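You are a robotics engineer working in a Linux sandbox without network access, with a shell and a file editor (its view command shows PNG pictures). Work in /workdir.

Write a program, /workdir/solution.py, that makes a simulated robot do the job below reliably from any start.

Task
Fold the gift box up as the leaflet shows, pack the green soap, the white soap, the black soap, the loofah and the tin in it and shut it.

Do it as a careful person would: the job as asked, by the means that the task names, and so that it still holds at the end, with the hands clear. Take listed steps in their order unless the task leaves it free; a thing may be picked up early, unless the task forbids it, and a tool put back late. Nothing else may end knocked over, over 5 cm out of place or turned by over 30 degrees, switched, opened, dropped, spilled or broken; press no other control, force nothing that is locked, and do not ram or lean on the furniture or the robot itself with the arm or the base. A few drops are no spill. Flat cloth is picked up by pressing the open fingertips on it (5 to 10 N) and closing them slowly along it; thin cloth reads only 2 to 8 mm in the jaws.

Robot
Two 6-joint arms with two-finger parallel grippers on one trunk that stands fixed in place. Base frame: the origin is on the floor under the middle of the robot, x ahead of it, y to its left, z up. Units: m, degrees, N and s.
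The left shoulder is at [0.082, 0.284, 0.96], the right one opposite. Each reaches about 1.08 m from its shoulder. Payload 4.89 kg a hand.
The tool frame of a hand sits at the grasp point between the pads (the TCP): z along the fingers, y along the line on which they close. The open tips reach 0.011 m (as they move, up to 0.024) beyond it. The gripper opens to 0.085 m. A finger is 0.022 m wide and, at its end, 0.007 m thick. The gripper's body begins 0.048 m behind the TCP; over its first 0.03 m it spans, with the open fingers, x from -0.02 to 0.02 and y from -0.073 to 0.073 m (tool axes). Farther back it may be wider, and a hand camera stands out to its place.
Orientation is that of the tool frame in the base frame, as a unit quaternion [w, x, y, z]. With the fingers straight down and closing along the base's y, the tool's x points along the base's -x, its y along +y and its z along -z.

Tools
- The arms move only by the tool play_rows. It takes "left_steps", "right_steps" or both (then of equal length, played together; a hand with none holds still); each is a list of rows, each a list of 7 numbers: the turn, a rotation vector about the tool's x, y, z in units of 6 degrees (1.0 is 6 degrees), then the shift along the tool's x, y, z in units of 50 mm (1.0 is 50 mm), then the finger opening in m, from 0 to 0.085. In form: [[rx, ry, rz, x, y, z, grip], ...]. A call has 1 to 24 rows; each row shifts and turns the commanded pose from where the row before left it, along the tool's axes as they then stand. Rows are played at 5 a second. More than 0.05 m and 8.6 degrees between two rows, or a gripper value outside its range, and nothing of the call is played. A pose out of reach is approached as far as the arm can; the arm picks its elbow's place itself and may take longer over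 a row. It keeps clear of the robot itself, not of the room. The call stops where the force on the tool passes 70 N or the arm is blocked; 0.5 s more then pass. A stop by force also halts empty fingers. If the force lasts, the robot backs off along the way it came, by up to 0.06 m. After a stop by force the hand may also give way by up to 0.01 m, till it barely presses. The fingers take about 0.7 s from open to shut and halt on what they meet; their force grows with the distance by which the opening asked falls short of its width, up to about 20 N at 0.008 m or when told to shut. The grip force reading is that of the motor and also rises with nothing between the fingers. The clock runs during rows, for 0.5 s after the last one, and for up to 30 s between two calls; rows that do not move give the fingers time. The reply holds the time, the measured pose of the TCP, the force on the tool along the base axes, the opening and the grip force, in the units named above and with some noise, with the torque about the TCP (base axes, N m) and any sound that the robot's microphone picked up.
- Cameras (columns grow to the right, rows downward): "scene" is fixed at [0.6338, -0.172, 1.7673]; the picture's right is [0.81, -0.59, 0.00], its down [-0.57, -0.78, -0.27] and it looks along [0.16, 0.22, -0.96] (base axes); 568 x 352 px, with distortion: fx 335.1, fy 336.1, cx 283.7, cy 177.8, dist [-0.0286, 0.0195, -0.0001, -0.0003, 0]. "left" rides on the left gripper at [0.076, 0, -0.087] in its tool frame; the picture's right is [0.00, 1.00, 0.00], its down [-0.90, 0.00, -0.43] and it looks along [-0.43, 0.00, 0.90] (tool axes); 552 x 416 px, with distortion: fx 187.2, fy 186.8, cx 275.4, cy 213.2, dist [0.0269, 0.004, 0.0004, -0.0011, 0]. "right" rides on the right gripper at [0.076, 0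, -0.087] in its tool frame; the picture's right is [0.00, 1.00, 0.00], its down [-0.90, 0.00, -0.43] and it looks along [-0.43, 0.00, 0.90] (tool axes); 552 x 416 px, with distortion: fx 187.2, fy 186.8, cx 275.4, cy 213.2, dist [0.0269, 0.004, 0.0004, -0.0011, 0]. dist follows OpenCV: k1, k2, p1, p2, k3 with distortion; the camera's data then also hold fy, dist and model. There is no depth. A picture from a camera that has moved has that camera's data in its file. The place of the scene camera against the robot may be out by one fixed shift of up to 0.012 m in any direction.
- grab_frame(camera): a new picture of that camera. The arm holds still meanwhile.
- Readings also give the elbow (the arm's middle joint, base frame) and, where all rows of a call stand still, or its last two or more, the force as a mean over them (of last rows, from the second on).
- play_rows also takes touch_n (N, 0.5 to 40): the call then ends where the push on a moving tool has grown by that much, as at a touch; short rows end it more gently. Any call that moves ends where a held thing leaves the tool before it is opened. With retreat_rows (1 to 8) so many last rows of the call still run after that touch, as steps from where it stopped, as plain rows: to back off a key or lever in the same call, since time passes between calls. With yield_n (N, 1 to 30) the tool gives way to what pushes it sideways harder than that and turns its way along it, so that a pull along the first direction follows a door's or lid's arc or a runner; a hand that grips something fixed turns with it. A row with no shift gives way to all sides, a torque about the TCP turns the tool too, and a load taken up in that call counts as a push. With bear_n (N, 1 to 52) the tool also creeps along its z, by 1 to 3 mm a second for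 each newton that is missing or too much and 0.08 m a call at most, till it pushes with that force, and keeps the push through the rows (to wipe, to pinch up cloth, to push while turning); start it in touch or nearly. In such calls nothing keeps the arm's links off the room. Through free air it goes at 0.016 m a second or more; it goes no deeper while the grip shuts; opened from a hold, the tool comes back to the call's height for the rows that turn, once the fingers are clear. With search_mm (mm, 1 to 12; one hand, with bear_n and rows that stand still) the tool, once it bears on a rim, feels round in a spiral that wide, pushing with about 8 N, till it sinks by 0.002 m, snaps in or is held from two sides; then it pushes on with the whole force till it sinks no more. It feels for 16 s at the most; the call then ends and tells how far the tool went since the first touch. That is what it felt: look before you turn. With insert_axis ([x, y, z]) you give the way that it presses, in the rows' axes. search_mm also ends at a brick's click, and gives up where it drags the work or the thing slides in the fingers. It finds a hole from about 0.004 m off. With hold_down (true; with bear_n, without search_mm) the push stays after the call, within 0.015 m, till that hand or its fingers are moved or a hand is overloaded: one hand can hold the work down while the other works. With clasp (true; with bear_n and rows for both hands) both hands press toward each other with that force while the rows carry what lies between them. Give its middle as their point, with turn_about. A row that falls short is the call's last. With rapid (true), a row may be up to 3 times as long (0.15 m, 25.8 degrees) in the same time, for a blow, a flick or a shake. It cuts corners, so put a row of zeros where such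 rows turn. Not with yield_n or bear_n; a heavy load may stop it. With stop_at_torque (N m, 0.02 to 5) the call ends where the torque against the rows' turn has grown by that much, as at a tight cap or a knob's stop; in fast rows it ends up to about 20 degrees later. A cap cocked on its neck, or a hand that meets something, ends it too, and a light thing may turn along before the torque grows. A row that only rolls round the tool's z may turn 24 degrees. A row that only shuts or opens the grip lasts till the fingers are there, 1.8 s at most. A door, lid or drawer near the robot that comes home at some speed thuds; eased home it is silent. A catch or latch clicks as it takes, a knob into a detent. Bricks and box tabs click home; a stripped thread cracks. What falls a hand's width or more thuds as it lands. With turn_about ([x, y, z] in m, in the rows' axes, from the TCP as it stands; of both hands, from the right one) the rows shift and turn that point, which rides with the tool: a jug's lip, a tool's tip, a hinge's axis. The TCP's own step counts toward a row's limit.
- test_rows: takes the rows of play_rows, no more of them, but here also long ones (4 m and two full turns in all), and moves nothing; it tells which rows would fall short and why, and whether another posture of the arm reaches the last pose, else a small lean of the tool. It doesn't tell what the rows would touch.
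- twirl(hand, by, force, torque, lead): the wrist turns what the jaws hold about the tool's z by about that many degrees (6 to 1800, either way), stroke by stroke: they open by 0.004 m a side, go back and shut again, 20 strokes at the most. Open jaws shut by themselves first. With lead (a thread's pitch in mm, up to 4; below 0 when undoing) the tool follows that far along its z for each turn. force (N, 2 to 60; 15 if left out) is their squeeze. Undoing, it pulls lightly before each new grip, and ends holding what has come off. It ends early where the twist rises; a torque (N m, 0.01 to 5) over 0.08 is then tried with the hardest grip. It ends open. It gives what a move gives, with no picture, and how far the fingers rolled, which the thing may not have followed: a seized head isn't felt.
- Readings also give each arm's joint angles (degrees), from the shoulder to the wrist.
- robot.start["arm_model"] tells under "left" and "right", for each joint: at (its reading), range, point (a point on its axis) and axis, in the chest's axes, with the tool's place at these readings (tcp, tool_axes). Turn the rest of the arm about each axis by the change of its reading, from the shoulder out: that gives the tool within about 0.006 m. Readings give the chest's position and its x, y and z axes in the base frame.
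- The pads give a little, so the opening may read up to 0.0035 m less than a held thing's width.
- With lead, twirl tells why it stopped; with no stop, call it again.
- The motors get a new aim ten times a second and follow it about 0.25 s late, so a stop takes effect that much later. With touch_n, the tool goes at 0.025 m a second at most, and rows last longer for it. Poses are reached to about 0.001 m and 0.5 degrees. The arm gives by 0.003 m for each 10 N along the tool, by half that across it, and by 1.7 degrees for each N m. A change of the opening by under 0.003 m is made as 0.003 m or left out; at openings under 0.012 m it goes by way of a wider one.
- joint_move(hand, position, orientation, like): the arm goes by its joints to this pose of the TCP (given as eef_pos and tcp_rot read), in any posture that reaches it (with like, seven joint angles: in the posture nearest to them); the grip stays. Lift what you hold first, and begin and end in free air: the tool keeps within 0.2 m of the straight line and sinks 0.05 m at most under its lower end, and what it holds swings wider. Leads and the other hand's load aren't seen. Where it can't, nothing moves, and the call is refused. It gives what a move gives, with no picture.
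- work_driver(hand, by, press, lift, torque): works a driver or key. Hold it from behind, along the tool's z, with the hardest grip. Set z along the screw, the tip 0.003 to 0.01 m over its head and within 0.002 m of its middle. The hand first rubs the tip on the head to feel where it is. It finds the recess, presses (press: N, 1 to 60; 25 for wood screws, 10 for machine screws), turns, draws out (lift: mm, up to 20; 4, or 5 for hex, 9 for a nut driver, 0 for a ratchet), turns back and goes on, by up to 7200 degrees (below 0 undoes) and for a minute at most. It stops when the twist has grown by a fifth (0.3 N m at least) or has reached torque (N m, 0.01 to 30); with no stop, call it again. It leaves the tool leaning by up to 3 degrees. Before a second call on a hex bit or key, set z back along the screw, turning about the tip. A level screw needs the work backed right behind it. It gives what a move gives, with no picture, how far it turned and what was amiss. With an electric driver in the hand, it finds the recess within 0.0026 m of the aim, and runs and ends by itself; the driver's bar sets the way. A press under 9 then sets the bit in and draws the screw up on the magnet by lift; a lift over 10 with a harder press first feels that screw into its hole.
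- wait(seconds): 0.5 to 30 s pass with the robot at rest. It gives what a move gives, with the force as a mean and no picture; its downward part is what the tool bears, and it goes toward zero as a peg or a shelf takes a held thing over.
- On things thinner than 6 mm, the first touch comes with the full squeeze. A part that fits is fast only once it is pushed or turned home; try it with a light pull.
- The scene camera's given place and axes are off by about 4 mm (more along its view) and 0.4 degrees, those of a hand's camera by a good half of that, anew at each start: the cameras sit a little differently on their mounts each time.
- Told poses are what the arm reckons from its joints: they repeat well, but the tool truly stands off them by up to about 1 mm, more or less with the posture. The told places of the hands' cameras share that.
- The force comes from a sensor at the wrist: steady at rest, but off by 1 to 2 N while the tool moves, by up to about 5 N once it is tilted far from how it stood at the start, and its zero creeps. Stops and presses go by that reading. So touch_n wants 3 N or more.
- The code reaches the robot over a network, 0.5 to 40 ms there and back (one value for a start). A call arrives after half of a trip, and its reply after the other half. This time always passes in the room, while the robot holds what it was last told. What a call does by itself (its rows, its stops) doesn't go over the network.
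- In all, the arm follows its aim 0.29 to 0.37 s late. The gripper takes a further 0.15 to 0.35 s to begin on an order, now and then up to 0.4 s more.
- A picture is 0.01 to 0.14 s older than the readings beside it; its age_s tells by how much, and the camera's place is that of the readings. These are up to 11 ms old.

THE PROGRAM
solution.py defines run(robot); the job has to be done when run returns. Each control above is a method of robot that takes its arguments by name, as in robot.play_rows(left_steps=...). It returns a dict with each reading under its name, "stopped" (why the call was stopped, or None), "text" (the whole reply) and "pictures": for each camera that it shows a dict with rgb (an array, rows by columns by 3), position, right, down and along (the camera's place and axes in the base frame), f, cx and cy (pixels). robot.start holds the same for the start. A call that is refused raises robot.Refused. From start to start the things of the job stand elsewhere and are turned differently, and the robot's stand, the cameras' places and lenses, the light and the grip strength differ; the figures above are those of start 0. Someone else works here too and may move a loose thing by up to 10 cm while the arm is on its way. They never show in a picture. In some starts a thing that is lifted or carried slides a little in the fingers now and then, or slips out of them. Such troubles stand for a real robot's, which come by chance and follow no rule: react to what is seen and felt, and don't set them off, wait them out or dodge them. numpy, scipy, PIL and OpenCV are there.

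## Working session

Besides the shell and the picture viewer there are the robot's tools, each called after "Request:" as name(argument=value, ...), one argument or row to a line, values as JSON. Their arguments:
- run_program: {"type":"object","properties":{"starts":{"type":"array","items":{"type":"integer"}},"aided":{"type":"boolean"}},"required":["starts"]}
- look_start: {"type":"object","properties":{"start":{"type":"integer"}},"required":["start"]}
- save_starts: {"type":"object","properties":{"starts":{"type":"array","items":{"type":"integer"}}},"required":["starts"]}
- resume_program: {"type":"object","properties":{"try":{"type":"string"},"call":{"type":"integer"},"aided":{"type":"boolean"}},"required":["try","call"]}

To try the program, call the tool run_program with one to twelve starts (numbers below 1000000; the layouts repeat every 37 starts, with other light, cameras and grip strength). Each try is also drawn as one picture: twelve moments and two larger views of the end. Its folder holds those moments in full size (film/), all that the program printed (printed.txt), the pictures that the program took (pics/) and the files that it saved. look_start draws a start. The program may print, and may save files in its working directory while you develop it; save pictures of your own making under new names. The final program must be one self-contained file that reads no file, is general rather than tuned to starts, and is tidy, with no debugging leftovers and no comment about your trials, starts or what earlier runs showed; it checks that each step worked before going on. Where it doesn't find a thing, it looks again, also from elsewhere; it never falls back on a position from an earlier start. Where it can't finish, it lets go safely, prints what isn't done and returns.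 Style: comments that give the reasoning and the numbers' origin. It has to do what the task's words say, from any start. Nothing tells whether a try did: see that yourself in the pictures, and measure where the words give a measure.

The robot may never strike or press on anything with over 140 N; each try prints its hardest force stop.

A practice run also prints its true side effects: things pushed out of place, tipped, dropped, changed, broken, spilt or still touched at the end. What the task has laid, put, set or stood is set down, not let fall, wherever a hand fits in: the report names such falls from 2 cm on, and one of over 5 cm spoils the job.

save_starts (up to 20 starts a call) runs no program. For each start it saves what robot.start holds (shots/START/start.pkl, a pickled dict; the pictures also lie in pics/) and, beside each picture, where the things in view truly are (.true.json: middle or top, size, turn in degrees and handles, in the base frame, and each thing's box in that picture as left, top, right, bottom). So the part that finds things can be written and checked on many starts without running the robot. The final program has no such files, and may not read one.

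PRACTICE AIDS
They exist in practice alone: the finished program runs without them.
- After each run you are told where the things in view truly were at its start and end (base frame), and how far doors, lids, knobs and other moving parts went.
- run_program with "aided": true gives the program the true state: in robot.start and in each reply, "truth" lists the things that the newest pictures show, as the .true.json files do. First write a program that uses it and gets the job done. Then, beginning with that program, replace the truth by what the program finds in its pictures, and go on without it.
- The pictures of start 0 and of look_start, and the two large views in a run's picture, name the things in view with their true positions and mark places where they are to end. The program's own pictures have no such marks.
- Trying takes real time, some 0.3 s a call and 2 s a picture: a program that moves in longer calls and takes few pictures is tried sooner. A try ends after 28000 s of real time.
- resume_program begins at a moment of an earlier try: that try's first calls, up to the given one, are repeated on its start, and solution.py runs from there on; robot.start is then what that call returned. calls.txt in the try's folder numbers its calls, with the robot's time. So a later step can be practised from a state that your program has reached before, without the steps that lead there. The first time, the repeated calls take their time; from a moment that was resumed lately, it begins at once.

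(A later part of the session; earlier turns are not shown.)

```bash
cd /workdir && cat src/a.py src/b.py
```

```text
"""Fold the flat gift box as its leaflet shows, pack the five goods into it and shut it.

Lengths are in mm and angles in degrees; metres appear only at the robot's interface.
The box frame lies on the table under the middle of the box floor: u runs along the long
walls, away from the robot, v toward the front wall and z upward.
"""
import re
from collections import namedtuple
from itertools import product

import cv2
import numpy as np
from scipy.optimize import least_squares, minimize
from scipy.spatial.transform import Rotation

HANDS = ('left', 'right')
U, V, UP = np.eye(3)


class Trouble(Exception):
    """A step did not work, so the job cannot go on."""


def turn(axis, angle):
    return Rotation.from_rotvec(np.radians(angle) * np.asarray(axis, float)).as_matrix()


def cos_sin(angle):
    return np.cos(np.radians(angle)), np.sin(np.radians(angle))


def unit(vector):
    return vector / np.linalg.norm(vector, axis=-1, keepdims=True)


# ---------------------------------------------------------------------------- the box

# The die-cut, measured from pictures of the flat blank. Each panel hangs on its parent by a
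# crease through `hinge`; `out` points from that crease to the panel's free edge.
Panel = namedtuple('Panel', 'parent hinge out outline')
CARD = 3.0          # thickness; the creases turn about the card's mid-plane
HALF_U, HALF_V = 96.6, 71.6     # the creases round the box floor
WALL = 45.0         # from a wall's crease to its top
EAR_V, EAR_TOP = 68.3, HALF_U + WALL
LID_V, LID = -HALF_V - WALL, 133.0
FLAP_V, WING_U = LID_V - LID, 92.0
SIDES = {'near': -1, 'far': 1}


def die_cut():
    def across(parent, v, out, *half):
        return Panel(parent, (0, v), (0, out), list(half) + [(-u, w) for u, w in half[::-1]])

    panels = {
        'floor': across(None, 0, 1, (HALF_U, -HALF_V), (HALF_U, HALF_V)),
        'front wall': across('floor', HALF_V, 1, (HALF_U, HALF_V), (HALF_U, 116.5)),
        'wall top': across('front wall', 116.5, 1, (94, 116.5), (94, 123.3)),
        'inner wall': across('wall top', 123.3, 1, (94, 123.3), (91, 166.3), (69, 166.3),
                             (68, 169), (36, 169), (35, 166.3)),
        'back wall': across('floor', -HALF_V, -1, (HALF_U, -HALF_V), (HALF_U, LID_V)),
        'lid': across('back wall', LID_V, -1, (WING_U, LID_V), (WING_U, FLAP_V)),
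        'flap': across('lid', FLAP_V, -1, (87.5, FLAP_V), (75.5, -286.2))}
    for side, sign in SIDES.items():
        def beside(parent, hinge, out, *outline):
            return Panel(parent, hinge, out, [(sign * u, v) for u, v in outline])

        wall = side + ' side'
        panels[wall] = beside('floor', (sign * HALF_U, 0), (sign, 0), (HALF_U, -EAR_V),
                              (EAR_TOP, -EAR_V), (EAR_TOP, EAR_V), (HALF_U, EAR_V))
        for end, way, tip in (('front', 1, 126.7), ('back', -1, 120.5)):
            panels[f'{side} {end} ear'] = beside(
                wall, (0, way * EAR_V), (0, way), (98.6, way * EAR_V), (139.7, way * EAR_V),
                (139.7, way * (tip - 20)), (129.5, way * tip), (98.6, way * tip))
        panels[side + ' wing'] = beside('lid', (sign * WING_U, 0), (sign, 0), *[
            (WING_U + r, LID_V - s) for s, r in
            ((6, 0), (10, 11), (14, 16), (20, 21.7), (30, 28.6), (45, 36.7), (112, 37), (126, 0))])
    return panels


PANELS = die_cut()


def fold(angles):
    """Each panel's (turn, shift) from the flat blank to the box frame, at these crease angles."""
    placed = {'floor': (np.eye(3), np.zeros(3))}
    for name, (parent, hinge, out, _) in list(PANELS.items())[1:]:
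        axes, shift = placed[parent]
        bend = turn((out[1], -out[0], 0), angles.get(name, 0))
        pivot = np.array([*hinge, CARD / 2])
        placed[name] = axes @ bend, axes @ (pivot - bend @ pivot) + shift
    return placed


class Box:
    """Where the box stands and how far each of its creases is folded."""

    def __init__(self, origin, yaw, angles=()):
        self.origin, self.yaw = np.array(origin, float), yaw
        self.axes = turn(UP, yaw)
        self.angles = dict(angles)

    def world(self, points):
        return np.asarray(points, float) @ self.axes.T + self.origin

    def local(self, points):
        return (np.asarray(points, float) - self.origin) @ self.axes

    def slabs(self):
        """Per panel, the outline of its two faces in the base frame."""
        return {name: self.world(np.array(
            [[(*corner, z) for corner in PANELS[name].outline] for z in (0, CARD)]) @ axes.T + shift)
            for name, (axes, shift) in fold(self.angles).items()}


# ---------------------------------------------------------------------------- seeing

class View:
    """A picture with its camera. `mount` is the error of the camera's stated place: a shift
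    and a small turn in the camera's own axes, shared by all views of that camera."""

    def __init__(self, picture, camera, mount):
        self.camera, self.mount = camera, mount
        self.place = 1000 * np.array(picture['position'])
        self.axes = np.array([picture['right'], picture['down'], picture['along']])
        self.focal = np.array([picture['f'], picture.get('fy', picture['f'])])
        self.centre = np.array([picture['cx'], picture['cy']])
        self.lens = picture.get('dist', [0] * 5)
        self.rgb = picture['rgb'].astype(np.float32)
        red, _, blue = cv2.split(cv2.GaussianBlur(self.rgb, (0, 0), 0.6))
        # Warmth sets brown card apart from the bluish table and the grey floor, in shade too.
        self.warmth = (red - blue) / (red + blue + 20)
        self.light = (red + blue) / np.percentile(red + blue, 75)

    def project(self, points, mount=None):
        mount = self.mount if mount is None else mount
        seen = (points - self.place) @ self.axes.T - mount[:3]
        seen = seen + np.cross(np.radians(mount[3:]), seen)
        x, y = (seen[..., i] / np.maximum(seen[..., 2], 1) for i in (0, 1))
        k1, k2, p1, p2, k3 = self.lens
        r = np.minimum(x * x + y * y, 4)        # the lens model holds only within the picture
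        radial = 1 + r * (k1 + r * (k2 + r * k3))
        bent = (x * radial + 2 * p1 * x * y + p2 * (r + 2 * x * x),
                y * radial + 2 * p2 * x * y + p1 * (r + 2 * y * y))
        return np.stack(bent, -1) * self.focal + self.centre


def sample(image, pixels):
    """The image at a 2-D array of (column, row); zero outside."""
    return cv2.remap(image, pixels.astype(np.float32), None, cv2.INTER_LINEAR)


def grid(x_range, y_range, z, pitch):
    x, y = np.meshgrid(np.arange(*x_range, pitch), np.arange(*y_range, pitch))
    return np.stack([x, y, np.full(x.shape, z)], -1).astype(float)


def paint(shape, polygons):
    mask = np.zeros(shape[:2], np.uint8)
    for polygon in polygons:
        cv2.fillPoly(mask, [np.round(16 * polygon.clip(-3000, 3000)).astype(np.int32)], 1, shift=4)
    return mask


WORKSPACE = (540, 1100), (-620, 620)
DARK = 0.33         # the grippers are darker than this share of a picture's bright parts


def search_blank(view, table_z):
    """The flat blank's rough place: the turn and shift at which its outline covers most card
    while a rim round it covers most table. Also gives the share of them that agrees."""
    pitch = 4
    ground = grid(*WORKSPACE, table_z, pitch)
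    pixels = view.project(ground)
    warmth, lit = sample(view.warmth, pixels), sample(view.light, pixels) > DARK
    if lit.mean() < 0.1:
        return None, 0
    table = np.percentile(warmth[lit], 20)
    card = (np.clip((warmth - table - 0.17) / 0.05, -1, 1) * lit).astype(np.float32)
    best, middle = (-1, None), 80
    for yaw in range(-180, 180, 3):
        inside = paint((2 * middle + 1,) * 2, [slab[1, :, :2] / pitch + middle
                                               for slab in Box((0, 0, 0), yaw).slabs().values()])
        rim = cv2.dilate(inside, np.ones((9, 9), np.uint8)) - inside
        template = (0.6 * inside / inside.sum() - 0.4 * rim / rim.sum()).astype(np.float32)
        score = cv2.filter2D(card, -1, template, borderType=cv2.BORDER_CONSTANT)
        if score.max() > best[0]:
            best = score.max(), Box(ground[np.unravel_index(score.argmax(), score.shape)], yaw)
    return best[1], best[0]


def rim_samples():
    """Points every 5 mm along all panels' edges: panel index, place and direction when flat."""
    rows = []
    for index, panel in enumerate(PANELS.values()):
        corners = np.array([(*corner, 0.0) for corner in panel.outline])
        for a, b in zip(corners, np.roll(corners, -1, 0)):
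            count = int(np.linalg.norm(b - a) / 5)
            rows += [(index, a + (b - a) * (i + 1) / (count + 1), unit(b - a)) for i in range(count)]
    return [np.array(column) for column in zip(*rows)]


RIM_PANEL, RIM_POINT, RIM_ALONG = rim_samples()
Marks = namedtuple('Marks', 'panel point pixel normal found')


def carry(box, panel, points):
    """Points of the flat blank, each on its panel, in the base frame."""
    axes, shifts = (np.array(part)[panel] for part in zip(*fold(box.angles).values()))
    return box.world(np.einsum('nij,nj->ni', axes, points) + shifts)


def outline_marks(view, box, reach):
    """Where the view shows the box's outline, sought within `reach` pixels of the model's."""
    faces = [view.project(slab) for slab in box.slabs().values()]
    covered = paint(view.rgb.shape, [face for pair in faces for face in pair]).astype(np.float32)
    covered = cv2.morphologyEx(covered, cv2.MORPH_CLOSE, np.ones((5, 5), np.uint8))
    under, over, ahead = (view.project(carry(box, RIM_PANEL, RIM_POINT + offset))
                          for offset in (0, CARD * UP, RIM_ALONG))
    normal = unit(ahead - under + 1e-9) @ [[0, 1], [-1, 0]]
    middle = (under + over) / 2
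    beside = sample(covered, middle[:, None] + normal[:, None] * np.array([[4.0], [-4.0]]))
    normal[beside[:, 0] > beside[:, 1]] *= -1
    # Of a cut edge's two rims, the one that lies farther out in the picture is the outline.
    upper = (np.sum((over - under) * normal, 1) > 0)[:, None]
    pixel, point = np.where(upper, over, under), RIM_POINT + upper * CARD * UP

    def profile(image, offsets):
        return sample(image, pixel[:, None] + normal[:, None] * np.array(offsets, float)[:, None])

    height, width = covered.shape
    usable = ((profile(covered, [1.8, 3, 5]).max(1) < 0.5) & (profile(covered, [-3])[:, 0] > 0.5)
              & (profile(view.light, [3, 5]).min(1) > DARK)
              & (pixel > 8).all(1) & (pixel < [width - 8, height - 8]).all(1))
    offsets = np.arange(-reach, reach + 0.1, 0.25)
    drop = profile(view.warmth, offsets - 1.25) - profile(view.warmth, offsets + 1.25)
    drop[profile(view.light, offsets + 3) < DARK] = 0
    # The edge is the middle of the strongest drop in warmth, the nearer of two like ones.
    peak = (drop * (1 - 0.3 * np.abs(offsets) / reach)).argmax(1)
    height = drop[np.arange(len(peak)), peak]
    weight = np.maximum(drop - 0.6 * height[:, None], 0) * (np.abs(offsets - offsets[peak, None]) < 2)
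    offset = weight @ offsets / (weight.sum(1) + 1e-9)
    found = (height > 0.07) & (np.abs(offsets[peak]) < reach - 0.3)
    return Marks(*(part[usable] for part in
                   (RIM_PANEL, point, pixel + normal * offset[:, None], normal, found)))


def fit_box(views, box, loose=None, calibrate=False, height=0.01, reaches=(14, 8, 4, 3)):
    """The box that best fits the outline in the views, and per panel how many outline points
    were looked for and how many of them lie within 1.2 pixels of it.

    `loose` gives the creases to fit with their doubt in degrees, `height` the doubt in the
    table's height. With `calibrate` the cameras' mounts are fitted too."""
    loose = loose or {}
    mounts = {view.camera: view.mount for view in views} if calibrate else {}
    # The mounts' doubts are those of the robot's data sheet.
    doubt = np.array([50, 50, height, 20, *loose.values()] + [
        scale * part for camera in mounts for scale in [1 if camera == 'scene' else 0.55]
        for part in [8 if camera == 'scene' else 4] * 3 + [0.4] * 3])
    prior = np.array([*box.origin, box.yaw, *(box.angles.get(name, 0) for name in loose)]
                     + [0] * 6 * len(mounts))

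    def unpack(state):
        values = prior + state * doubt
        angles = {**box.angles, **dict(zip(loose, values[4:]))}
        return Box(values[:3], values[3], angles), dict(zip(mounts, values[4 + len(loose):].reshape(-1, 6)))

    def misses(state):
        trial, errors = unpack(state)
        points = np.split(carry(trial, np.concatenate([m.panel for m in marks]), np.concatenate(
            [m.point for m in marks])), np.cumsum([len(m.panel) for m in marks])[:-1])
        return np.concatenate([
            np.sum((view.project(part, errors.get(view.camera)) - m.pixel) * m.normal, 1)
            for view, m, part in zip(views, marks, points)])

    state = np.concatenate([np.zeros(4 + len(loose)), *mounts.values()])
    state[4 + len(loose):] /= doubt[4 + len(loose):]
    for reach in reaches:
        marks = [outline_marks(view, unpack(state)[0], reach) for view in views]
        found, scale = np.concatenate([m.found for m in marks]), reach / 8
        # arcsinh caps the pull of marks that caught some other edge.
        state = least_squares(lambda s: np.concatenate(
            [0.6 * np.arcsinh(misses(s)[found] / scale), s]), state, max_nfev=8).x
        for camera, error in unpack(state)[1].items():
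            mounts[camera][:] = error
    panel = np.concatenate([m.panel for m in marks])
    agrees = found & (np.abs(misses(state)) < 1.2)
    return unpack(state)[0], {name: (np.sum(panel == i), np.sum(agrees[panel == i]))
                              for i, name in enumerate(PANELS)}


def share(support, *names):
    """The share of the outline points of these panels (or of all) that the pictures bear out."""
    sought, agreeing = np.sum([support[name] for name in names or support], 0)
    return agreeing / max(sought, 8)


def find_table_edge(views, table_z):
    """The table's near edge as (x at y = 0, slope): in each strip along x, the first place
    where the warmer floor gives way to the table. Only a camera above the table sees the
    edge's top, so other views are left out."""
    pitch, points = 0.5, []
    ground = grid((WORKSPACE[0][0], 800), (-450, 450), table_z, pitch)[::20]
    for view in views:
        pixels = view.project(ground)
        warmth, lit = sample(view.warmth, pixels), sample(view.light, pixels) > DARK
        table = np.percentile(view.warmth[view.light > 2 * DARK], 15)
        for strip, tone, seen in zip(ground, warmth, lit):
            drop = tone[:-12] - tone[12:]
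            start = np.argmax((drop > 0.06) & (tone[12:] < table + 0.04))
            if start < 12 or not seen[start - 12:start + 60].all() or tone[start - 12] > table + 0.27:
                continue
            rise = np.maximum(drop[start:start + 20] - 0.6 * drop[start:start + 20].max(), 0)
            x = strip[start + 6, 0] + pitch * np.average(np.arange(len(rise)), weights=rise + 1e-9)
            if x < view.place[0] - 10:
                points.append((x, strip[0, 1]))
    if len(points) < 30:
        return None
    x, y = np.array(points).T
    line = least_squares(lambda p: p[0] + p[1] * y - x, [np.median(x), 0], loss='cauchy').x
    return line if np.sum(np.abs(line[0] + line[1] * y - x) < 2) >= 25 else None


def ear_angle(views, box, name):
    """An ear stands in front of other card, so it has no outline; but its faces are darker
    than the flat card round it. Gives the angle at which they stand out most."""
    angles, contrast = np.arange(-40, 125, 3), []
    for angle in angles:
        slab = Box(box.origin, box.yaw, {**box.angles, name: angle}).slabs()[name]
        total = 0
        for view in views:
            inside = paint(view.rgb.shape, view.project(slab))
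            rim = cv2.dilate(inside, np.ones((7, 7), np.uint8)) > inside
            if inside.any():
                total += np.log(view.light[rim].mean() / view.light[inside > 0].mean())
        contrast.append(total)
    return angles[np.argmax(contrast)]


# A good is known by a mark on its top face and by weights on log red, green and blue that make
# the mark stand out: a soap's two ends beside its paper band, the loofah's holes, the tin's lid.
# On the dark table only the black soap's band shows.
Look = namedtuple('Look', 'mark tone')
Good = namedtuple('Good', 'length width looks')
WHITE = (-0.4, 0, 1.2)
GOODS = {'green soap': Good(56, 40, [Look('ends', (-0.5, 1, -0.5))]),
         'white soap': Good(56, 40, [Look('ends', WHITE)]),
         'black soap': Good(56, 40, [Look('ends', (-0.55, 0, 0.3)), Look('band', (0.55, 0, -0.3))]),
         'loofah': Good(46, 46, [Look('holes', (-0.3, -0.3, 0))]),
         'tin': Good(39, 39, [Look('face', WHITE)])}
GOOD_HEIGHT, HALF_BAND = 18, 12.4
Found = namedtuple('Found', 'top yaw match look size', defaults=[None])


def beyond(name, points):
    """How far points, in a good's own axes, lie outside its outline (negative: inside)."""
    length, width, _ = GOODS[name]
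    if length == width:
        return np.linalg.norm(points[..., :2], axis=-1) - width / 2
    over = np.abs(points[..., :2]) - [length / 2, width / 2]
    return np.linalg.norm(np.maximum(over, 0), axis=-1) + np.minimum(over.max(-1), 0)


def marking(name, mark, points):
    """A good's top face as a pattern: 1 on its mark, -1 round the mark, 0 farther off."""
    outside, past_band = beyond(name, points), np.abs(points[..., 0]) - HALF_BAND
    if mark == 'holes':
        holes = [points[..., :2] - 10 * np.array(cos_sin(angle)) for angle in (0, 120, 240)]
        return np.where(np.linalg.norm(holes, axis=-1).min(0) < 6.2, 1, -1) * (outside < -1)
    if mark == 'band':
        outside = np.maximum(outside, past_band)
    return np.where((outside < -0.4) & ((past_band > 0) | (mark != 'ends')), 1, -1) * (outside < 6)


def tone_image(view, look):
    return np.log(cv2.GaussianBlur(view.rgb, (0, 0), 0.6) + 12) @ np.float32(look.tone)


def in_sight(view, pixels):
    """Whether pixels lie in the picture and, for a hand's camera, clear of its open fingers."""
    inside = (pixels > 0).all(-1) & (pixels < np.array(view.rgb.shape[1::-1]) - 1).all(-1)
    if view.camera == 'scene':
        return inside
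    x, y = np.moveaxis((pixels - view.centre) / view.focal, -1, 0)
    return inside & (y < np.where(np.abs(x) < 0.3, 0.62, 0.13 + np.maximum(np.abs(x) - 0.55, 0) / 2))


FLAT_TONE = 0.09    # tones that vary less than this are grain or shade, and match nothing


def search_good(view, name, look, centre, radius):
    """The place within `radius` of `centre` at which the view looks most like the good's top."""
    pitch, margin = 1.5, 36
    ground = grid(*((c - radius - margin, c + radius + margin) for c in centre[:2]), centre[2], pitch)
    pixels = view.project(ground)
    tone, seen = sample(tone_image(view, look), pixels), in_sight(view, pixels).astype(np.float32)
    near = np.linalg.norm(ground - centre, axis=-1) <= radius
    stencil, best = grid(*[(-margin, margin + 0.1)] * 2, 0, pitch), Found(centre, 0, -1, look)
    for yaw in range(0, {'tin': 1, 'loofah': 120}.get(name, 180), 10):
        pattern = marking(name, look.mark, stencil @ turn(UP, yaw))
        # Correlation, with the mark and its surround given equal weight.
        weight = np.float32(sum((pattern == part) / np.sum(pattern == part) for part in (1, -1)) / 2)
        mean, square, step, cover = (cv2.filter2D(image, -1, np.float32(kernel)) for image, kernel in (
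            (tone, weight), (tone * tone, weight), (tone, weight * pattern), (seen, weight)))
        match = step / np.sqrt(np.maximum(square - mean * mean, 0) + FLAT_TONE ** 2) * (near & (cover > 0.97))
        if match.max() > best.match:
            best = Found(ground[np.unravel_index(match.argmax(), match.shape)], yaw, match.max(), look)
    return best


def fit_good(views, name, found):
    """Refine a find; two views from different places also give the height of its top."""
    spots = grid((-36, 36.1), (-36, 36.1), 0, 1.2).reshape(-1, 3)
    pattern, parts = marking(name, found.look.mark, spots), []
    for view in views:
        # The good's own side hides the ground on the camera's side of it.
        ray = (found.top - view.place) @ turn(UP, found.yaw)
        hidden = (beyond(name, spots) > -0.4) & np.any(
            [beyond(name, spots - ray / ray[2] * depth) < 1 for depth in (GOOD_HEIGHT / 2, GOOD_HEIGHT)], 0)
        used = (pattern != 0) & ~(hidden & (np.linalg.norm(ray[:2]) > 15))
        weight = sum((pattern[used] == part) / np.sum(pattern[used] == part) for part in (1, -1)) / 2
        parts.append((view, tone_image(view, found.look), spots[used], pattern[used], weight))

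    def match(state):
        scores = []
        for view, image, points, signs, weight in parts:
            tone = sample(image, view.project(state[:3] + points @ turn(UP, state[3]).T)[None])[0]
            tone = tone - weight @ tone
            scores.append(weight @ (tone * signs) / np.sqrt(weight @ tone ** 2 + FLAT_TONE ** 2))
        return np.mean(scores)

    start, free = np.array([*found.top, found.yaw]), np.diag([2, 2, 4, 4])
    free = free if len(views) > 1 else free[[0, 1, 3]]
    best = minimize(lambda x: -match(start + x @ free), np.zeros(len(free)), method='Nelder-Mead', options={
        'initial_simplex': np.eye(len(free) + 1, len(free), -1), 'xatol': 0.05, 'fatol': 1e-3})
    state = start + best.x @ free
    return Found(state[:3], state[3], -best.fun, found.look)


def find_good(view, name, centre, radius, least=0.7):
    """The good near `centre`, or None: its own pattern matches by 0.7 to 0.9, others' by less."""
    finds = [search_good(view, name, look, centre, radius) for look in GOODS[name].looks]
    finds = [fit_good([view], name, found) for found in finds if found.match > 0.4]
    return max((found for found in finds if found.match > least), key=lambda found: found.match, default=None)


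# Where a good that slips may come to rest, in the box frame and level with a packed good's top.
PATCH_PITCH = 1.5
PATCH = grid((-112, 200), (-75, 245), CARD + GOOD_HEIGHT, PATCH_PITCH)


def find_change(before, after, skip):
    """The largest spot of a good's size at which two pictures of the patch differ in log colour:
    its middle, the direction of its length, and its length and width. None if there is none."""
    change = after - before - np.median(after - before, (0, 1))
    # Shade changes the brightness alone, so that counts little. The loofah differs from card
    # only by a yellower hue, by about 0.03.
    change = np.hypot(np.linalg.norm(change - 0.8 * change.mean(-1, keepdims=True), axis=-1) / 0.13,
                      cv2.GaussianBlur(change @ [-0.7, 1, -0.3], (0, 0), 1.5) / 0.024)
    # Opening drops the thin edges of things that shifted; closing bridges a soap's brown band.
    spots = cv2.morphologyEx(np.uint8((change > 1) & ~skip), cv2.MORPH_OPEN, np.ones((5, 5), np.uint8))
    spots = cv2.morphologyEx(spots, cv2.MORPH_CLOSE, np.ones((19, 19), np.uint8))
    frames = [cv2.minAreaRect(PATCH[rim[:, 0, 1], rim[:, 0, 0], :2].astype(np.float32))
              for rim in cv2.findContours(spots, cv2.RETR_EXTERNAL, cv2.CHAIN_APPROX_SIMPLE)[0]]
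    frames = [frame for frame in frames if 28 < max(frame[1]) < 90 and min(frame[1]) > 12]
    if not frames:
        return None
    middle, (along, across), yaw = max(frames, key=lambda frame: np.prod(frame[1]))
    return middle, yaw + 90 * (across > along), sorted((along, across), reverse=True)
```

```bash
cd /workdir && cat src/c.py src/d.py
```

```text
# ---------------------------------------------------------------------------- moving

Pose = namedtuple('Pose', 'place axes grip')
DOWN = np.diag([-1.0, 1.0, -1.0])
OPEN = 85.0
TIP_CORNERS = np.array([[x, y, 0] for x in (-11, 11) for y in (-4, 4)], float)


def tool(yaw=0, lean_u=0, lean_v=0):
    """Fingers down and closing along v, then turned by `yaw`, with the wrist leant to u and v."""
    return turn(U, -lean_v) @ turn(V, lean_u) @ turn(UP, yaw) @ DOWN


def aimed(along, camera_side):
    """The tool's axes with the fingers along one direction and the camera toward another."""
    z = unit(along)
    x = unit(camera_side - z * (camera_side @ z))
    return np.column_stack([x, np.cross(z, x), z])


def tip_reach(grip):
    """How far the tips stand beyond the TCP: the fingers swing on 57.5 mm links, from the
    data sheet's 11 mm when open to its 24 mm when shut."""
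    return np.sqrt(57.5 ** 2 - (grip / 2 - 5.7) ** 2) - 33


def tips_at(point, axes, grip=0, finger=0):
    """The pose with the fingertips at `point`. With `finger` +1 or -1 it is the inner edge of
    that one fingertip instead of the middle between the two."""
    return Pose(point - axes @ [0, finger * grip / 2, tip_reach(grip)], axes, grip)


class Arms:
    """Both arms, led through absolute poses; keeps the commanded poses that rows start from."""

    def __init__(self, robot):
        self.robot, self.reading = robot, dict(robot.start)
        self.aim = {hand: self.pose(hand) for hand in HANDS}
        self.clicks = 0
        self.holding = False    # whether the left hand carries a good

    def pose(self, hand):
        w, x, y, z = self.reading[hand + '_tcp_rot']
        return Pose(1000 * np.array(self.reading[hand + '_eef_pos']),
                    Rotation.from_quat([x, y, z, w]).as_matrix(),
                    np.clip(1000 * self.reading[hand + '_grip_width'], 0, OPEN))

    def tip(self, hand):
        place, axes, grip = self.pose(hand)
        return place + axes[:, 2] * tip_reach(grip)

    def force(self, hand):
        return np.array(self.reading[hand + '_contact_force'])

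    def resume(self, hand):
        """Go on from where the hand is: after a stop or a press that is its commanded pose."""
        self.aim[hand] = self.pose(hand)._replace(grip=self.aim[hand].grip)

    def call(self, control, **arguments):
        try:
            reply = getattr(self.robot, control)(**arguments)
        except self.robot.Refused as refusal:
            raise Trouble(f'the robot refused a move: {refusal}') from refusal
        self.reading.update(reply)
        self.clicks += sum(line.count('click') for line in reply['text'].splitlines() if 'heard' in line)
        return reply

    def wait(self, seconds):
        return self.call('wait', seconds=seconds)

    def trace(self, ways, step):
        """The ways cut into poses one row apart, both hands reaching each waypoint together."""
        path, last = [], {hand: self.aim[hand] for hand in ways}
        for index in range(max(map(len, ways.values()))):
            goal = {hand: way[min(index, len(way) - 1)] for hand, way in ways.items()}
            spin = {hand: Rotation.from_matrix(last[hand].axes.T @ goal[hand].axes).as_rotvec(True)
                    for hand in ways}
            count = int(np.ceil(max([1] + [np.linalg.norm(spin[hand]) / 8 for hand in ways] + [
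                np.linalg.norm(goal[hand].place - last[hand].place) / step for hand in ways]) - 1e-6))
            path += [{hand: Pose(last[hand].place + part * (goal[hand].place - last[hand].place),
                                 last[hand].axes @ turn(spin[hand], part), goal[hand].grip)
                      for hand in ways} for part in np.arange(1, count + 1) / count]
            last = goal
        return path

    def row(self, hand, pose):
        last, self.aim[hand] = self.aim[hand], pose
        spin = Rotation.from_matrix(last.axes.T @ pose.axes).as_rotvec(True)
        return [float(x) for x in (*spin / 6, *(pose.place - last.place) @ last.axes / 50, pose.grip / 1000)]

    def reaches(self, hand, pose):
        """Whether the arm gets there with 15 mm to spare, which keeps its elbow bent."""
        last = self.aim[hand]
        rows = [self.row(hand, pose._replace(place=pose.place + 15 * U))]
        self.aim[hand] = last
        return 'fall short' not in self.call('test_rows', **{hand + '_steps': rows})['text']

    def play(self, ways, step=40, rest=0, **options):
        """Lead the hands through their ways. Returns whether they got to the end: a touch that
        was asked for, or the loss of a carried thing, ends the way early."""
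        path = self.trace(ways, step)
        path += path[-1:] * rest
        while path:
            rows, path = path[:24], path[24:]
            reply = self.call('play_rows', **options, **{
                hand + '_steps': [self.row(hand, poses[hand]) for poses in rows] for hand in ways})
            if reply['stopped'] or 'bear_n' in options:
                for hand in ways:
                    self.resume(hand)
            if 'out of reach' in reply['text']:
                raise Trouble('a pose was out of reach')
            if not reply['stopped']:
                continue
            if 'left the tool' in reply['text']:
                if self.holding:
                    self.holding = False
                    return False
                # Card that slides off a finger is reported like a lost load; nothing is lost.
                left = rows[int(re.search(r'in row (\d+)', reply['text'])[1]):] + path or rows[-1:]
                path = self.trace({hand: [poses[hand] for poses in left] for hand in ways}, step)
            elif 'touch_n' in options and 'as much as was asked' in reply['text']:
                return False
            else:
                raise Trouble(f"a move was stopped: {reply['stopped']}")
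        return True

    def go(self, hand, *poses, **options):
        return self.play({hand: poses}, **options)

    def shift(self, hand, by, **options):
        return self.go(hand, self.aim[hand]._replace(place=self.aim[hand].place + by), **options)

    def grip(self, hand, opening, **options):
        """Set the jaws where the hand stands; returns the opening that they reach."""
        self.go(hand, self.aim[hand]._replace(grip=opening), **options)
        return self.pose(hand).grip


# ---------------------------------------------------------------------------- the job

TABLE_GUESS = 740.0     # a usual table height, for the first picture; it is then measured
SIDE_OF = {'left': 1, 'right': -1}
# The creases whose angles show in the box's outline; the others lie in front of more card.
OUTLINED = ('near side', 'far side', 'front wall', 'back wall', 'lid', 'near wing', 'far wing', 'flap')


class Bench:
    """The means that all steps share: finding the box, holding it and pushing its panels."""

    def __init__(self, robot):
        self.arms = Arms(robot)
        self.go = self.arms.go
        self.mounts = {camera: np.zeros(6) for camera in ('scene', *HANDS)}
        self.box = self.edge = self.support = None

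    def view(self, camera):
        picture = self.arms.call('grab_frame', camera=camera)['pictures'][camera]
        return View(picture, camera, self.mounts[camera])

    def at(self, point, axes, grip=0, finger=0):
        """As `tips_at`, with the point and the axes in the box frame."""
        return tips_at(self.box.world(point), self.box.axes @ axes, grip, finger)

    def tip(self, hand, finger=0):
        """Where the fingertips, or one of them, are in the box frame."""
        pose = self.arms.pose(hand)._replace(grip=self.arms.aim[hand].grip)
        return self.box.local(pose.place + pose.axes @ [0, finger * pose.grip / 2, tip_reach(pose.grip)])

    def peg(self, axes, point, normal, gap=0):
        """Shut fingertips that touch, from the side `normal`, the card whose middle holds `point`."""
        corners, normal = TIP_CORNERS @ axes.T, np.asarray(normal, float)
        depth = corners @ normal
        # A soft minimum lets the contact pass smoothly from one corner of the tips to the next.
        contact = np.average(corners, 0, np.exp(-depth / 1.5))
        contact += normal * (depth.min() - contact @ normal)
        return self.at(point + normal * (CARD / 2 + gap) - contact, axes)

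    def push(self, axes, panel, spot, angles, gap=0):
        """Shut fingertips on a panel's outer face, at `spot` of the blank folded by `angles`."""
        turned, shift = fold(angles)[panel]
        return self.peg(axes, turned @ [*spot, CARD / 2] + shift, -turned[:, 2], gap)

    def pin(self, hand, point, axes):
        """Hold the box down with shut fingertips; 30 N outlast the creases' pull and twist."""
        u, v, z = point
        self.go(hand, *(self.at([u, v, z + height], axes) for height in (75, 13, 2.5)), rest=1)
        self.go(hand, self.arms.aim[hand], rest=7, bear_n=30, hold_down=True,
                insert_axis=[float(x) for x in -UP @ self.arms.aim[hand].axes])
        if abs(self.tip(hand)[2] - z) > 7:
            raise Trouble('the holding finger did not land on the box')

    def unpin(self, hand, by=(0, 0, 70)):
        """Lift a pressing hand off; the first 10 mm only undo the arm's give."""
        self.arms.resume(hand)
        self.arms.shift(hand, self.box.axes @ by, step=20, rest=3)
        self.arms.resume(hand)

    def lookout(self, hand):
        """A hand's place for looking: beside the box, and on the right clear of the raised lid."""
        side, (x, y, z) = SIDE_OF[hand], self.box.origin
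        aside, above = (190, 240) if hand == 'right' and 'back wall' in self.box.angles else (150, 160)
        return tips_at([min(x + 10, 770), y + side * aside, z + above], tool(0, 5, 15 * side), OPEN)

    def look(self):
        self.arms.play({hand: [self.lookout(hand)] for hand in HANDS}, rest=2)
        return [self.view(hand) for hand in HANDS]

    def survey(self, expected=None):
        """Look at the box from both sides and refit its place and its creases. Those just
        worked on are given with the angles expected, but may have stopped anywhere short."""
        known, expected = self.box, expected or {}
        loose = {name: 10 if name in expected else 0.7 for name in OUTLINED if name in {**known.angles, **expected}}

        def best_fit(around, shifts, shortfalls, **options):
            fits = [(fit_box(views, Box(around.origin + shift, around.yaw, {**known.angles, **{
                name: angle + short * (known.angles.get(name, 0) - angle) for name, angle in expected.items()}}),
                loose, **options), short) for shift in shifts for short in (shortfalls if expected else [0])]
            # Other angles than those expected have to fit clearly better.
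            return max(fits, key=lambda fit: share(fit[0][1]) - 0.04 * (fit[1] > 0))[0]

        views = self.look()
        self.box, self.support = best_fit(known, [0], (0, 0.25, 0.5, 0.75, 1))
        if share(self.support) < 0.6:
            # Someone may have moved the box, so the fit is begun from places all round.
            shifts = grid((-120, 121), (-120, 121), 0, 40).reshape(-1, 3)
            self.box, _ = best_fit(known, shifts[np.linalg.norm(shifts, axis=1) < 130], (0, 1),
                                   reaches=(30, 20, 12, 6, 3))
            views = self.look()
            self.box, self.support = best_fit(self.box, [0], (0, 0.25, 0.5, 0.75, 1))
        if share(self.support) < 0.6:
            raise Trouble('the box does not look as it should')
        return views

    def spot_blank(self):
        """The blank's rough place, from the scene camera or else from the hands, held high."""
        finds = [search_blank(self.view('scene'), TABLE_GUESS)]
        for aside in (200, 60, 340):
            if max(score for _, score in finds) > 0.75:
                break
            self.arms.play({hand: [tips_at([700, side * 130 + aside - 200, TABLE_GUESS + 300], tool(), OPEN)]
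                            for hand, side in SIDE_OF.items()}, rest=2)
            finds += [search_blank(self.view(camera), TABLE_GUESS) for camera in self.mounts]
        rough, score = max(finds, key=lambda find: find[1])
        if score < 0.6:
            raise Trouble('the blank was not found')
        return rough

    def measure_blank(self, rough):
        """Measure the blank's place, the table's height and edge, and the hand cameras' true
        places. Returns whether it all fits together."""
        # Rolling a wrist moves its camera's error round but not the blank, which tells them apart.
        middle, views = rough.world([0, -60, 0]), []
        middle[0] = min(middle[0] - 30, 790)      # within both arms' reach
        for yaw, height in ((0, 200), (90, 130), (-70, 150), (0, 110)):
            self.arms.play({hand: [tips_at(middle + [0, 170 * side, height], tool(-side * yaw, 0, 12 * side), OPEN)]
                            for hand, side in SIDE_OF.items()}, rest=2)
            views += [self.view(hand) for hand in HANDS]
        rough, _ = fit_box(views[:2], rough, reaches=(24, 14, 8))
        self.box, support = fit_box(views, rough, calibrate=True, height=20)
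        if share(support) < 0.8:
            return False
        self.arms.play({'left': [self.at([-10, 190, 130], tool(0, -10, 12))],
                        'right': [self.at([-30, -100, height], tool()) for height in (40, 14)]})
        if self.go('right', self.at([-30, -100, -8], tool()), touch_n=5, step=2):
            return False
        self.box.origin[2] = self.arms.tip('right')[2] + 0.3 - CARD     # the pads give 0.3 mm
        self.arms.shift('right', 40 * UP)
        self.box, _ = fit_box(views, self.box, calibrate=True)
        views += self.look()
        self.edge = find_table_edge(views, self.box.origin[2])
        # The touch counts only if the blank still lies where it was.
        now, support = fit_box(views[-2:], self.box)
        return self.edge is not None and share(support) > 0.7 and np.linalg.norm(now.origin - self.box.origin) < 4

    def find_blank(self):
        if not any(self.measure_blank(self.spot_blank()) for _ in range(4)):
            raise Trouble('the blank and the table edge could not be measured')

    def by_edge(self, inset, y):
        """The box set square to the table's edge, with its middle this far in."""
        x, slope = self.edge
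        yaw = -np.degrees(np.arctan(slope))
        return Box([x + y * slope, y, self.box.origin[2]] + turn(UP, yaw) @ U * inset, yaw, self.box.angles)
```

```bash
cd /workdir && cat src/e.py
```

```text
# A crease springs back to about 0.586 of the angle at which it was held for some seconds,
# so a panel that is to stand at 90 degrees is first held at over 150.
STANDING = {'near side': 90, 'far side': 90}
OVERHANG_INSET = 60     # leaves 36 mm of the walls beyond the table's edge, for a finger beneath


class Folder(Bench):
    """Steps 2 to 7 of the leaflet."""

    def drag(self, goal):
        """Slide the blank under two pressed fingertips, which fix its turn as well as its place."""
        start = self.box
        front = 90 if start.angles.get('front wall', 0) < 10 else 20

        def pressed(height):
            return {'left': [self.at([-10, front, height], tool(0, -15, 10))],
                    'right': [self.at([-10, -170, height], tool(0, -15, -10))]}

        self.arms.play(pressed(110))
        self.arms.play(pressed(20), rest=3)
        self.arms.play(pressed(0), step=8, rest=1)      # 3 mm of the arms' give make 10 N
        ways = {hand: [] for hand in HANDS}
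        for part in np.linspace(0, 1, 13)[1:]:
            self.box = Box(start.origin + part * (goal.origin - start.origin),
                           start.yaw + part * (goal.yaw - start.yaw))
            for hand in HANDS:
                ways[hand] += pressed(0)[hand]
        for way in ways.values():     # the arms give 2.5 mm before the card follows
            way.append(way[-1]._replace(place=way[-1].place + 2.5 * unit(way[-1].place - way[-2].place)))
        self.arms.play(ways)
        self.arms.play(pressed(12), step=10)

    def bring_to_edge(self, slack=3):
        """A flat panel offers no hold, so the blank is slid partly over the table's edge."""
        goal, gain = self.by_edge(OVERHANG_INSET, -60), 1.08
        for _ in range(7):
            start = self.box
            miss, twist = goal.origin - start.origin, goal.yaw - start.yaw
            if abs(miss @ goal.axes[:, 0]) < slack and np.linalg.norm(miss) < 5 * slack and abs(twist) < slack / 3:
                return
            # The card creeps under the pads, so they go farther by the share lost last time.
            self.drag(Box(start.origin + gain * miss, start.yaw + gain * twist))
            self.box = Box(goal.origin, goal.yaw, start.angles)
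            self.survey()
            got = (self.box.origin - start.origin) @ miss / (miss @ miss)
            if np.linalg.norm(miss) > 15:
                gain = np.clip(gain / max(got, 0.1), 1, 1.7)
        raise Trouble('the blank could not be brought to the table edge')

    def fold_far_side(self):
        """This side lies flat on the table: one pad presses against its cut edge and lifts it
        by friction, till the crease has taken enough set for the pad to get behind it."""
        def finger(r, z):
            return self.at([HALF_U + r, -5, z], tool(90, 5, 0), 60, finger=-1)

        def behind(angle):
            c, s = cos_sin(angle)
            return finger(39 * c + 1.5 * s, 1.5 + 39 * s - 1.5 * c)

        self.pin('left', [-40, 20, CARD], tool(0, -20, 25))
        self.go('right', finger(52, 90), finger(52, 20), finger(52, 4), rest=1)
        missed = self.go('right', finger(52, -6), touch_n=3, step=1.5)
        low = self.tip('right', -1)[2]
        if missed or self.go('right', finger(36, low), touch_n=4, step=1.5):
            raise Trouble("the far side's edge was not felt")
        rim = self.tip('right', -1)[0] - HALF_U

        def rubbing(angle, squeeze=8):
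            c, s = cos_sin(angle)
            return finger(rim - WALL + (WALL - squeeze) * c, low + (WALL - squeeze) * s)

        def hooking(angle):
            c, s = cos_sin(angle)
            return finger(rim - 5 - WALL * (1 - c), WALL * s - 8)

        self.go('right', *map(rubbing, (0, 0, 8, 16, 24, 33, 40)))
        self.go('right', rubbing(24, 4), rubbing(14, -3), finger(rim + 6, 2))
        self.go('right', *map(hooking, (12, 20, 28, 36, 44)),
                finger(22, 30), finger(16, 32), finger(10, 33), finger(0, 34))
        self.go('right', *map(behind, (105, 120, 130, 145, 165)))
        self.arms.wait(8)
        self.go('right', *map(behind, (140, 120, 100)), finger(10, 38), finger(22, 40), finger(22, 90),
                self.lookout('right'))
        self.unpin('left')

    def fold_near_side(self):
        """This side overhangs the table, so the fingertips take it from below."""
        def on_side(angle, r=37, gap=0):
            axes = tool(90, np.interp(angle, [60, 160], [-50, -20]), 0)
            return self.push(axes, 'near side', (-HALF_U - r, -20), {'near side': angle}, gap)

        axes = tool(90, -50, 0)
        self.pin('left', [45, 45, CARD], tool(0, -10, 30))
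        self.go('right', self.at([-130, -120, 130], tool(60, -30, 0)), self.at([-175, -20, 90], axes),
                self.at([-175, -20, -24], axes), self.at([-132, -20, -24], axes))
        self.go('right', *map(on_side, np.linspace(0, 163, 13)))
        self.arms.wait(8)
        self.go('right', *map(on_side, (140, 120, 95)), on_side(75, 38, 8), self.at([-135, -20, 90], axes),
                self.at([-130, -110, 110], tool()), self.lookout('right'))
        self.unpin('left')

    def fold_ear(self, hand, side, end):
        """Sweep an ear round, touching it low down, where that loads the side's crease least."""
        name, way = f'{side} {end} ear', 1 if end == 'front' else -1

        def on_ear(angle, z=14, gap=0):
            axes = tool(0, 0, 18 * way * max(cos_sin(angle)[1], 0))
            spot = SIDES[side] * (HALF_U + z - CARD / 2), way * (EAR_V + 40)
            return self.push(axes, name, spot, {**STANDING, name: angle}, gap)

        self.go(hand, on_ear(-30, 85, 18), on_ear(-30, 14, 18), *map(on_ear, np.linspace(-30, 152, 15)))
        self.arms.wait(5)
        self.go(hand, *map(on_ear, np.linspace(152, 75, 5)[1:]), on_ear(70, 14, 3), on_ear(70, 80, 3))

    def right_side(self, side):
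        """Folding its ears leans a side outward; a push just past upright sets it back."""
        def on_side(angle, z, gap=0):
            point = SIDES[side] * (HALF_U + 33 * cos_sin(angle)[0]), 40, z
            return self.peg(tool(0, 0, 8), point, SIDES[side] * U, gap)

        self.go('left', on_side(90, 80, 20), on_side(90, 34, 20), on_side(93, 34), on_side(93, 34),
                on_side(90, 34, 12), on_side(90, 80, 12))

    def fold_back_ears(self):
        self.pin('left', [45, 45, CARD], tool(0, -10, 30))
        for side in SIDES:
            self.fold_ear('right', side, 'back')
        self.go('right', self.lookout('right'))
        self.unpin('left')

    def fold_front_ears(self):
        self.pin('right', [0, -35, CARD], tool(0, -10, -30))
        for side in ('far', 'near'):
            self.fold_ear('left', side, 'front')
            self.right_side(side)
        self.go('left', self.lookout('left'))
        self.unpin('right')

    def raise_front_wall(self):
        """Lift the front wall by its overhanging end and roll the inner wall over the ears."""
        axes = tool(0, -68, 0)

        def under(angle, u=-76, gap=0):
            return self.push(axes, 'front wall', (u, HALF_V + 78), {'front wall': angle}, gap)

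        def over(angle, gap=0):
            # The wall top's two creases give together, so the pivot wanders from one to the other.
            c, s = cos_sin(angle)
            pivot = [-70, *(np.interp(angle, [90, 180], ends) for ends in ([70, 65], [50, 46.5]))]
            return self.peg(tool(0, np.interp(angle, [95, 190], [-68, -22]), 0),
                            pivot + 32 * (c * V + s * UP), s * V - c * UP, gap)

        self.go('left', self.at([-140, 150, 90], axes), under(0, -125, 12), under(0, gap=12))
        self.go('left', *map(under, range(0, 91, 10)))
        self.go('left', *map(over, (105, 120, 135, 150, 165, 180, 195, 210, 225, 235)))
        self.arms.wait(5)
        self.go('left', over(210), over(180), over(150, 2), over(125, 8), over(100, 12),
                self.at([-76, 100, 120], tool(0, -40, 0)))

    def seat_inner_wall(self):
        """Straddle the two walls and pinch them together. The tabs stall on the floor on their
        way in, so the pinch is low and lifts as it shuts. Returns whether they got there."""
        def outer(v, z, lean=0, grip=40):
            return self.at([0, v, z], tool(0, 0, lean), grip, finger=1)

        face = HALF_V + CARD / 2 + 0.4
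        self.go('left', outer(150, 110, 55), outer(140, 52, 55), outer(110, 30, 55))
        for v, z, lean in ((92, 33, 52), (face, 34, 45), (face, 34, 30), (face, 34, 15), (face, 33, 2),
                           (face, 24, 0), (face, 16, 0)):
            self.go('left', outer(v, z, lean))
        self.go('left', *(outer(face, z, 0, grip) for z, grip in ((14, 36), (11, 32), (8, 28), (5, 24))), rest=3)
        self.arms.grip('left', 0)
        for inward, lift in [(1, 2)] * 4 + [(2, 1), (0.5, 1.5), (0, 1.5), (0, 1.5)]:
            self.arms.shift('left', self.box.axes @ [0, inward, lift], rest=2)
            seated = self.arms.pose('left').grip < 10.5     # three layers of card
            if seated:
                break
        self.arms.grip('left', 40)
        self.unpin('left', (0, 0, 80))
        return seated

    def press_tabs(self, u):
        """Press the wall top down; 12 mm of the arm's give make the 25 N that the tabs need."""
        def top(z):
            return self.at([u, 66, z], tool(0, 0, 8))

        self.go('left', top(90), top(56), rest=2)
        self.go('left', top(36), step=3, rest=6)
        self.go('left', top(90))

    def fold_front_wall(self):
        self.pin('right', [0, -35, CARD], tool(0, -10, -30))
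        self.raise_front_wall()
        self.arms.clicks = 0
        if not any(self.seat_inner_wall() for _ in range(3)):
            raise Trouble('the inner wall would not go in')
        for u in (0, -52, 52):
            self.press_tabs(u)
            if self.arms.clicks >= 2:
                break
        else:
            raise Trouble("the inner wall's two tabs did not click home")
        self.go('left', self.lookout('left'))
        self.unpin('right')

    def fold_back_wall(self):
        """The ears stop this wall upright, so it springs half way back till the lid holds it."""
        axes = tool(0, -64, 0)

        def under(angle, u=-78, gap=0):
            return self.push(axes, 'back wall', (u, -HALF_V - 40), {'back wall': angle}, gap)

        self.pin('left', [0, 5, CARD], tool(0, -10, 12))
        self.go('right', self.at([-100, -130, 120], tool(0, -30, 0)), self.at([-140, -112, 60], axes),
                under(0, -135, 14), under(0, gap=14))
        self.go('right', *map(under, [*range(0, 81, 10), 88]))
        self.arms.wait(5)
        self.go('right', under(80), under(65), under(50, gap=3), under(40, gap=5), under(40, -140, 5),
                self.at([-190, -150, 200], tool(0, -40, -15)), self.at([-60, -200, 240], tool(0, -10, -15)))
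        self.unpin('left')

    def lid_axes(self, angles=None):
        """The lid's crease, its direction from there and its inner face's normal."""
        turned, shift = fold(angles or self.box.angles)['lid']
        return turned @ [0, LID_V, CARD / 2] + shift, -turned[:, 1], turned[:, 2]

    def pinch_card(self, pose, what):
        """Shut the right jaws on a panel, by way of 20 mm so that they meet it gently."""
        self.go('right', pose._replace(grip=20))
        if not 1.5 < self.arms.grip('right', 0) < 6:
            raise Trouble(f'the jaws missed the {what}')

    def fold_wing(self, side):
        """A push would turn the whole box, so the jaws grip the wing and twist it. They swivel
        outward on it as it comes over, which keeps their knuckles off the lid."""
        crease, along, normal = self.lid_axes()
        sign = SIDES[side]

        def on_wing(angle, grip=0, back=0, swivel=None):
            c, s = cos_sin(angle)
            out = sign * c * U + s * normal
            c, s = cos_sin(np.interp(angle, [25, 100], [15, 52]) if swivel is None else swivel)
            fingers = -(c * along + s * out)
            point = crease + sign * WING_U * U + 104 * along + 29.5 * out + (6 - back) * fingers
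            return self.at(point, aimed(fingers, -sign * out), CARD)._replace(grip=grip)

        self.pin('left', [0, 5, CARD], tool(0, -10, 12))
        self.go('right', on_wing(0, OPEN, 90, 0), on_wing(0, OPEN, 40, 0), on_wing(0, OPEN, -6), rest=1)
        self.pinch_card(on_wing(0), side + ' wing')
        self.go('right', *map(on_wing, [*range(10, 141, 10), 147, 153]))
        self.arms.wait(6)
        self.go('right', *(on_wing(angle, swivel=52) for angle in (137, 121, 105, 90)))
        self.arms.grip('right', 25)
        self.go('right', on_wing(90, 25, 60, 52), on_wing(70, 50, 100, 30), on_wing(40, OPEN, 110, 10),
                on_wing(0, OPEN, 110, 0), self.at([0, -250, 260], tool(0, 0, -35), OPEN))
        self.unpin('left')

    def hold_front_wall(self):
        """Hold the box by its wall top, leaning far out so that the lid and right hand get by."""
        self.pin('left', [0, 66.5, 48], tool(0, -5, 55))

    def fold_flap(self):
        """The flap is left short of square: its spring against the wall keeps the lid shut."""
        crease, along, normal = self.lid_axes()

        def on_flap(angle, grip=0, back=0):
            c, s = cos_sin(angle)
            out = c * along + s * normal
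            return self.at(crease + LID * along + (13 + back) * out, aimed(-out, -U), CARD)._replace(grip=grip)

        self.hold_front_wall()
        self.go('right', on_flap(0, OPEN, 70), on_flap(0, OPEN, 30), on_flap(0, OPEN, -4), rest=1)
        self.pinch_card(on_flap(0), 'flap')
        self.go('right', *map(on_flap, np.linspace(0, 115, 14)[1:]))
        self.arms.wait(5)
        self.go('right', *map(on_flap, np.linspace(115, 68, 5)[1:]))
        self.arms.grip('right', 25)
        self.go('right', on_flap(68, 25, 50), self.lookout('right'))
        self.unpin('left', (0, 20, 50))

    def slide_onto_table(self):
        """Take the box by its front wall and stand it wholly on the table, in the left arm's reach."""
        def on_wall(z, grip):
            return self.at([0, 68.2, z], tool(), grip)

        self.go('left', on_wall(90, 40), on_wall(28, 40))
        if not 6 < self.arms.grip('left', 4) < 13:
            raise Trouble('the jaws missed the front wall')
        self.box = self.by_edge(HALF_U + 17, 10)
        self.go('left', on_wall(28, 4), step=12)
        self.arms.grip('left', 40)
        self.go('left', on_wall(90, 40))
```

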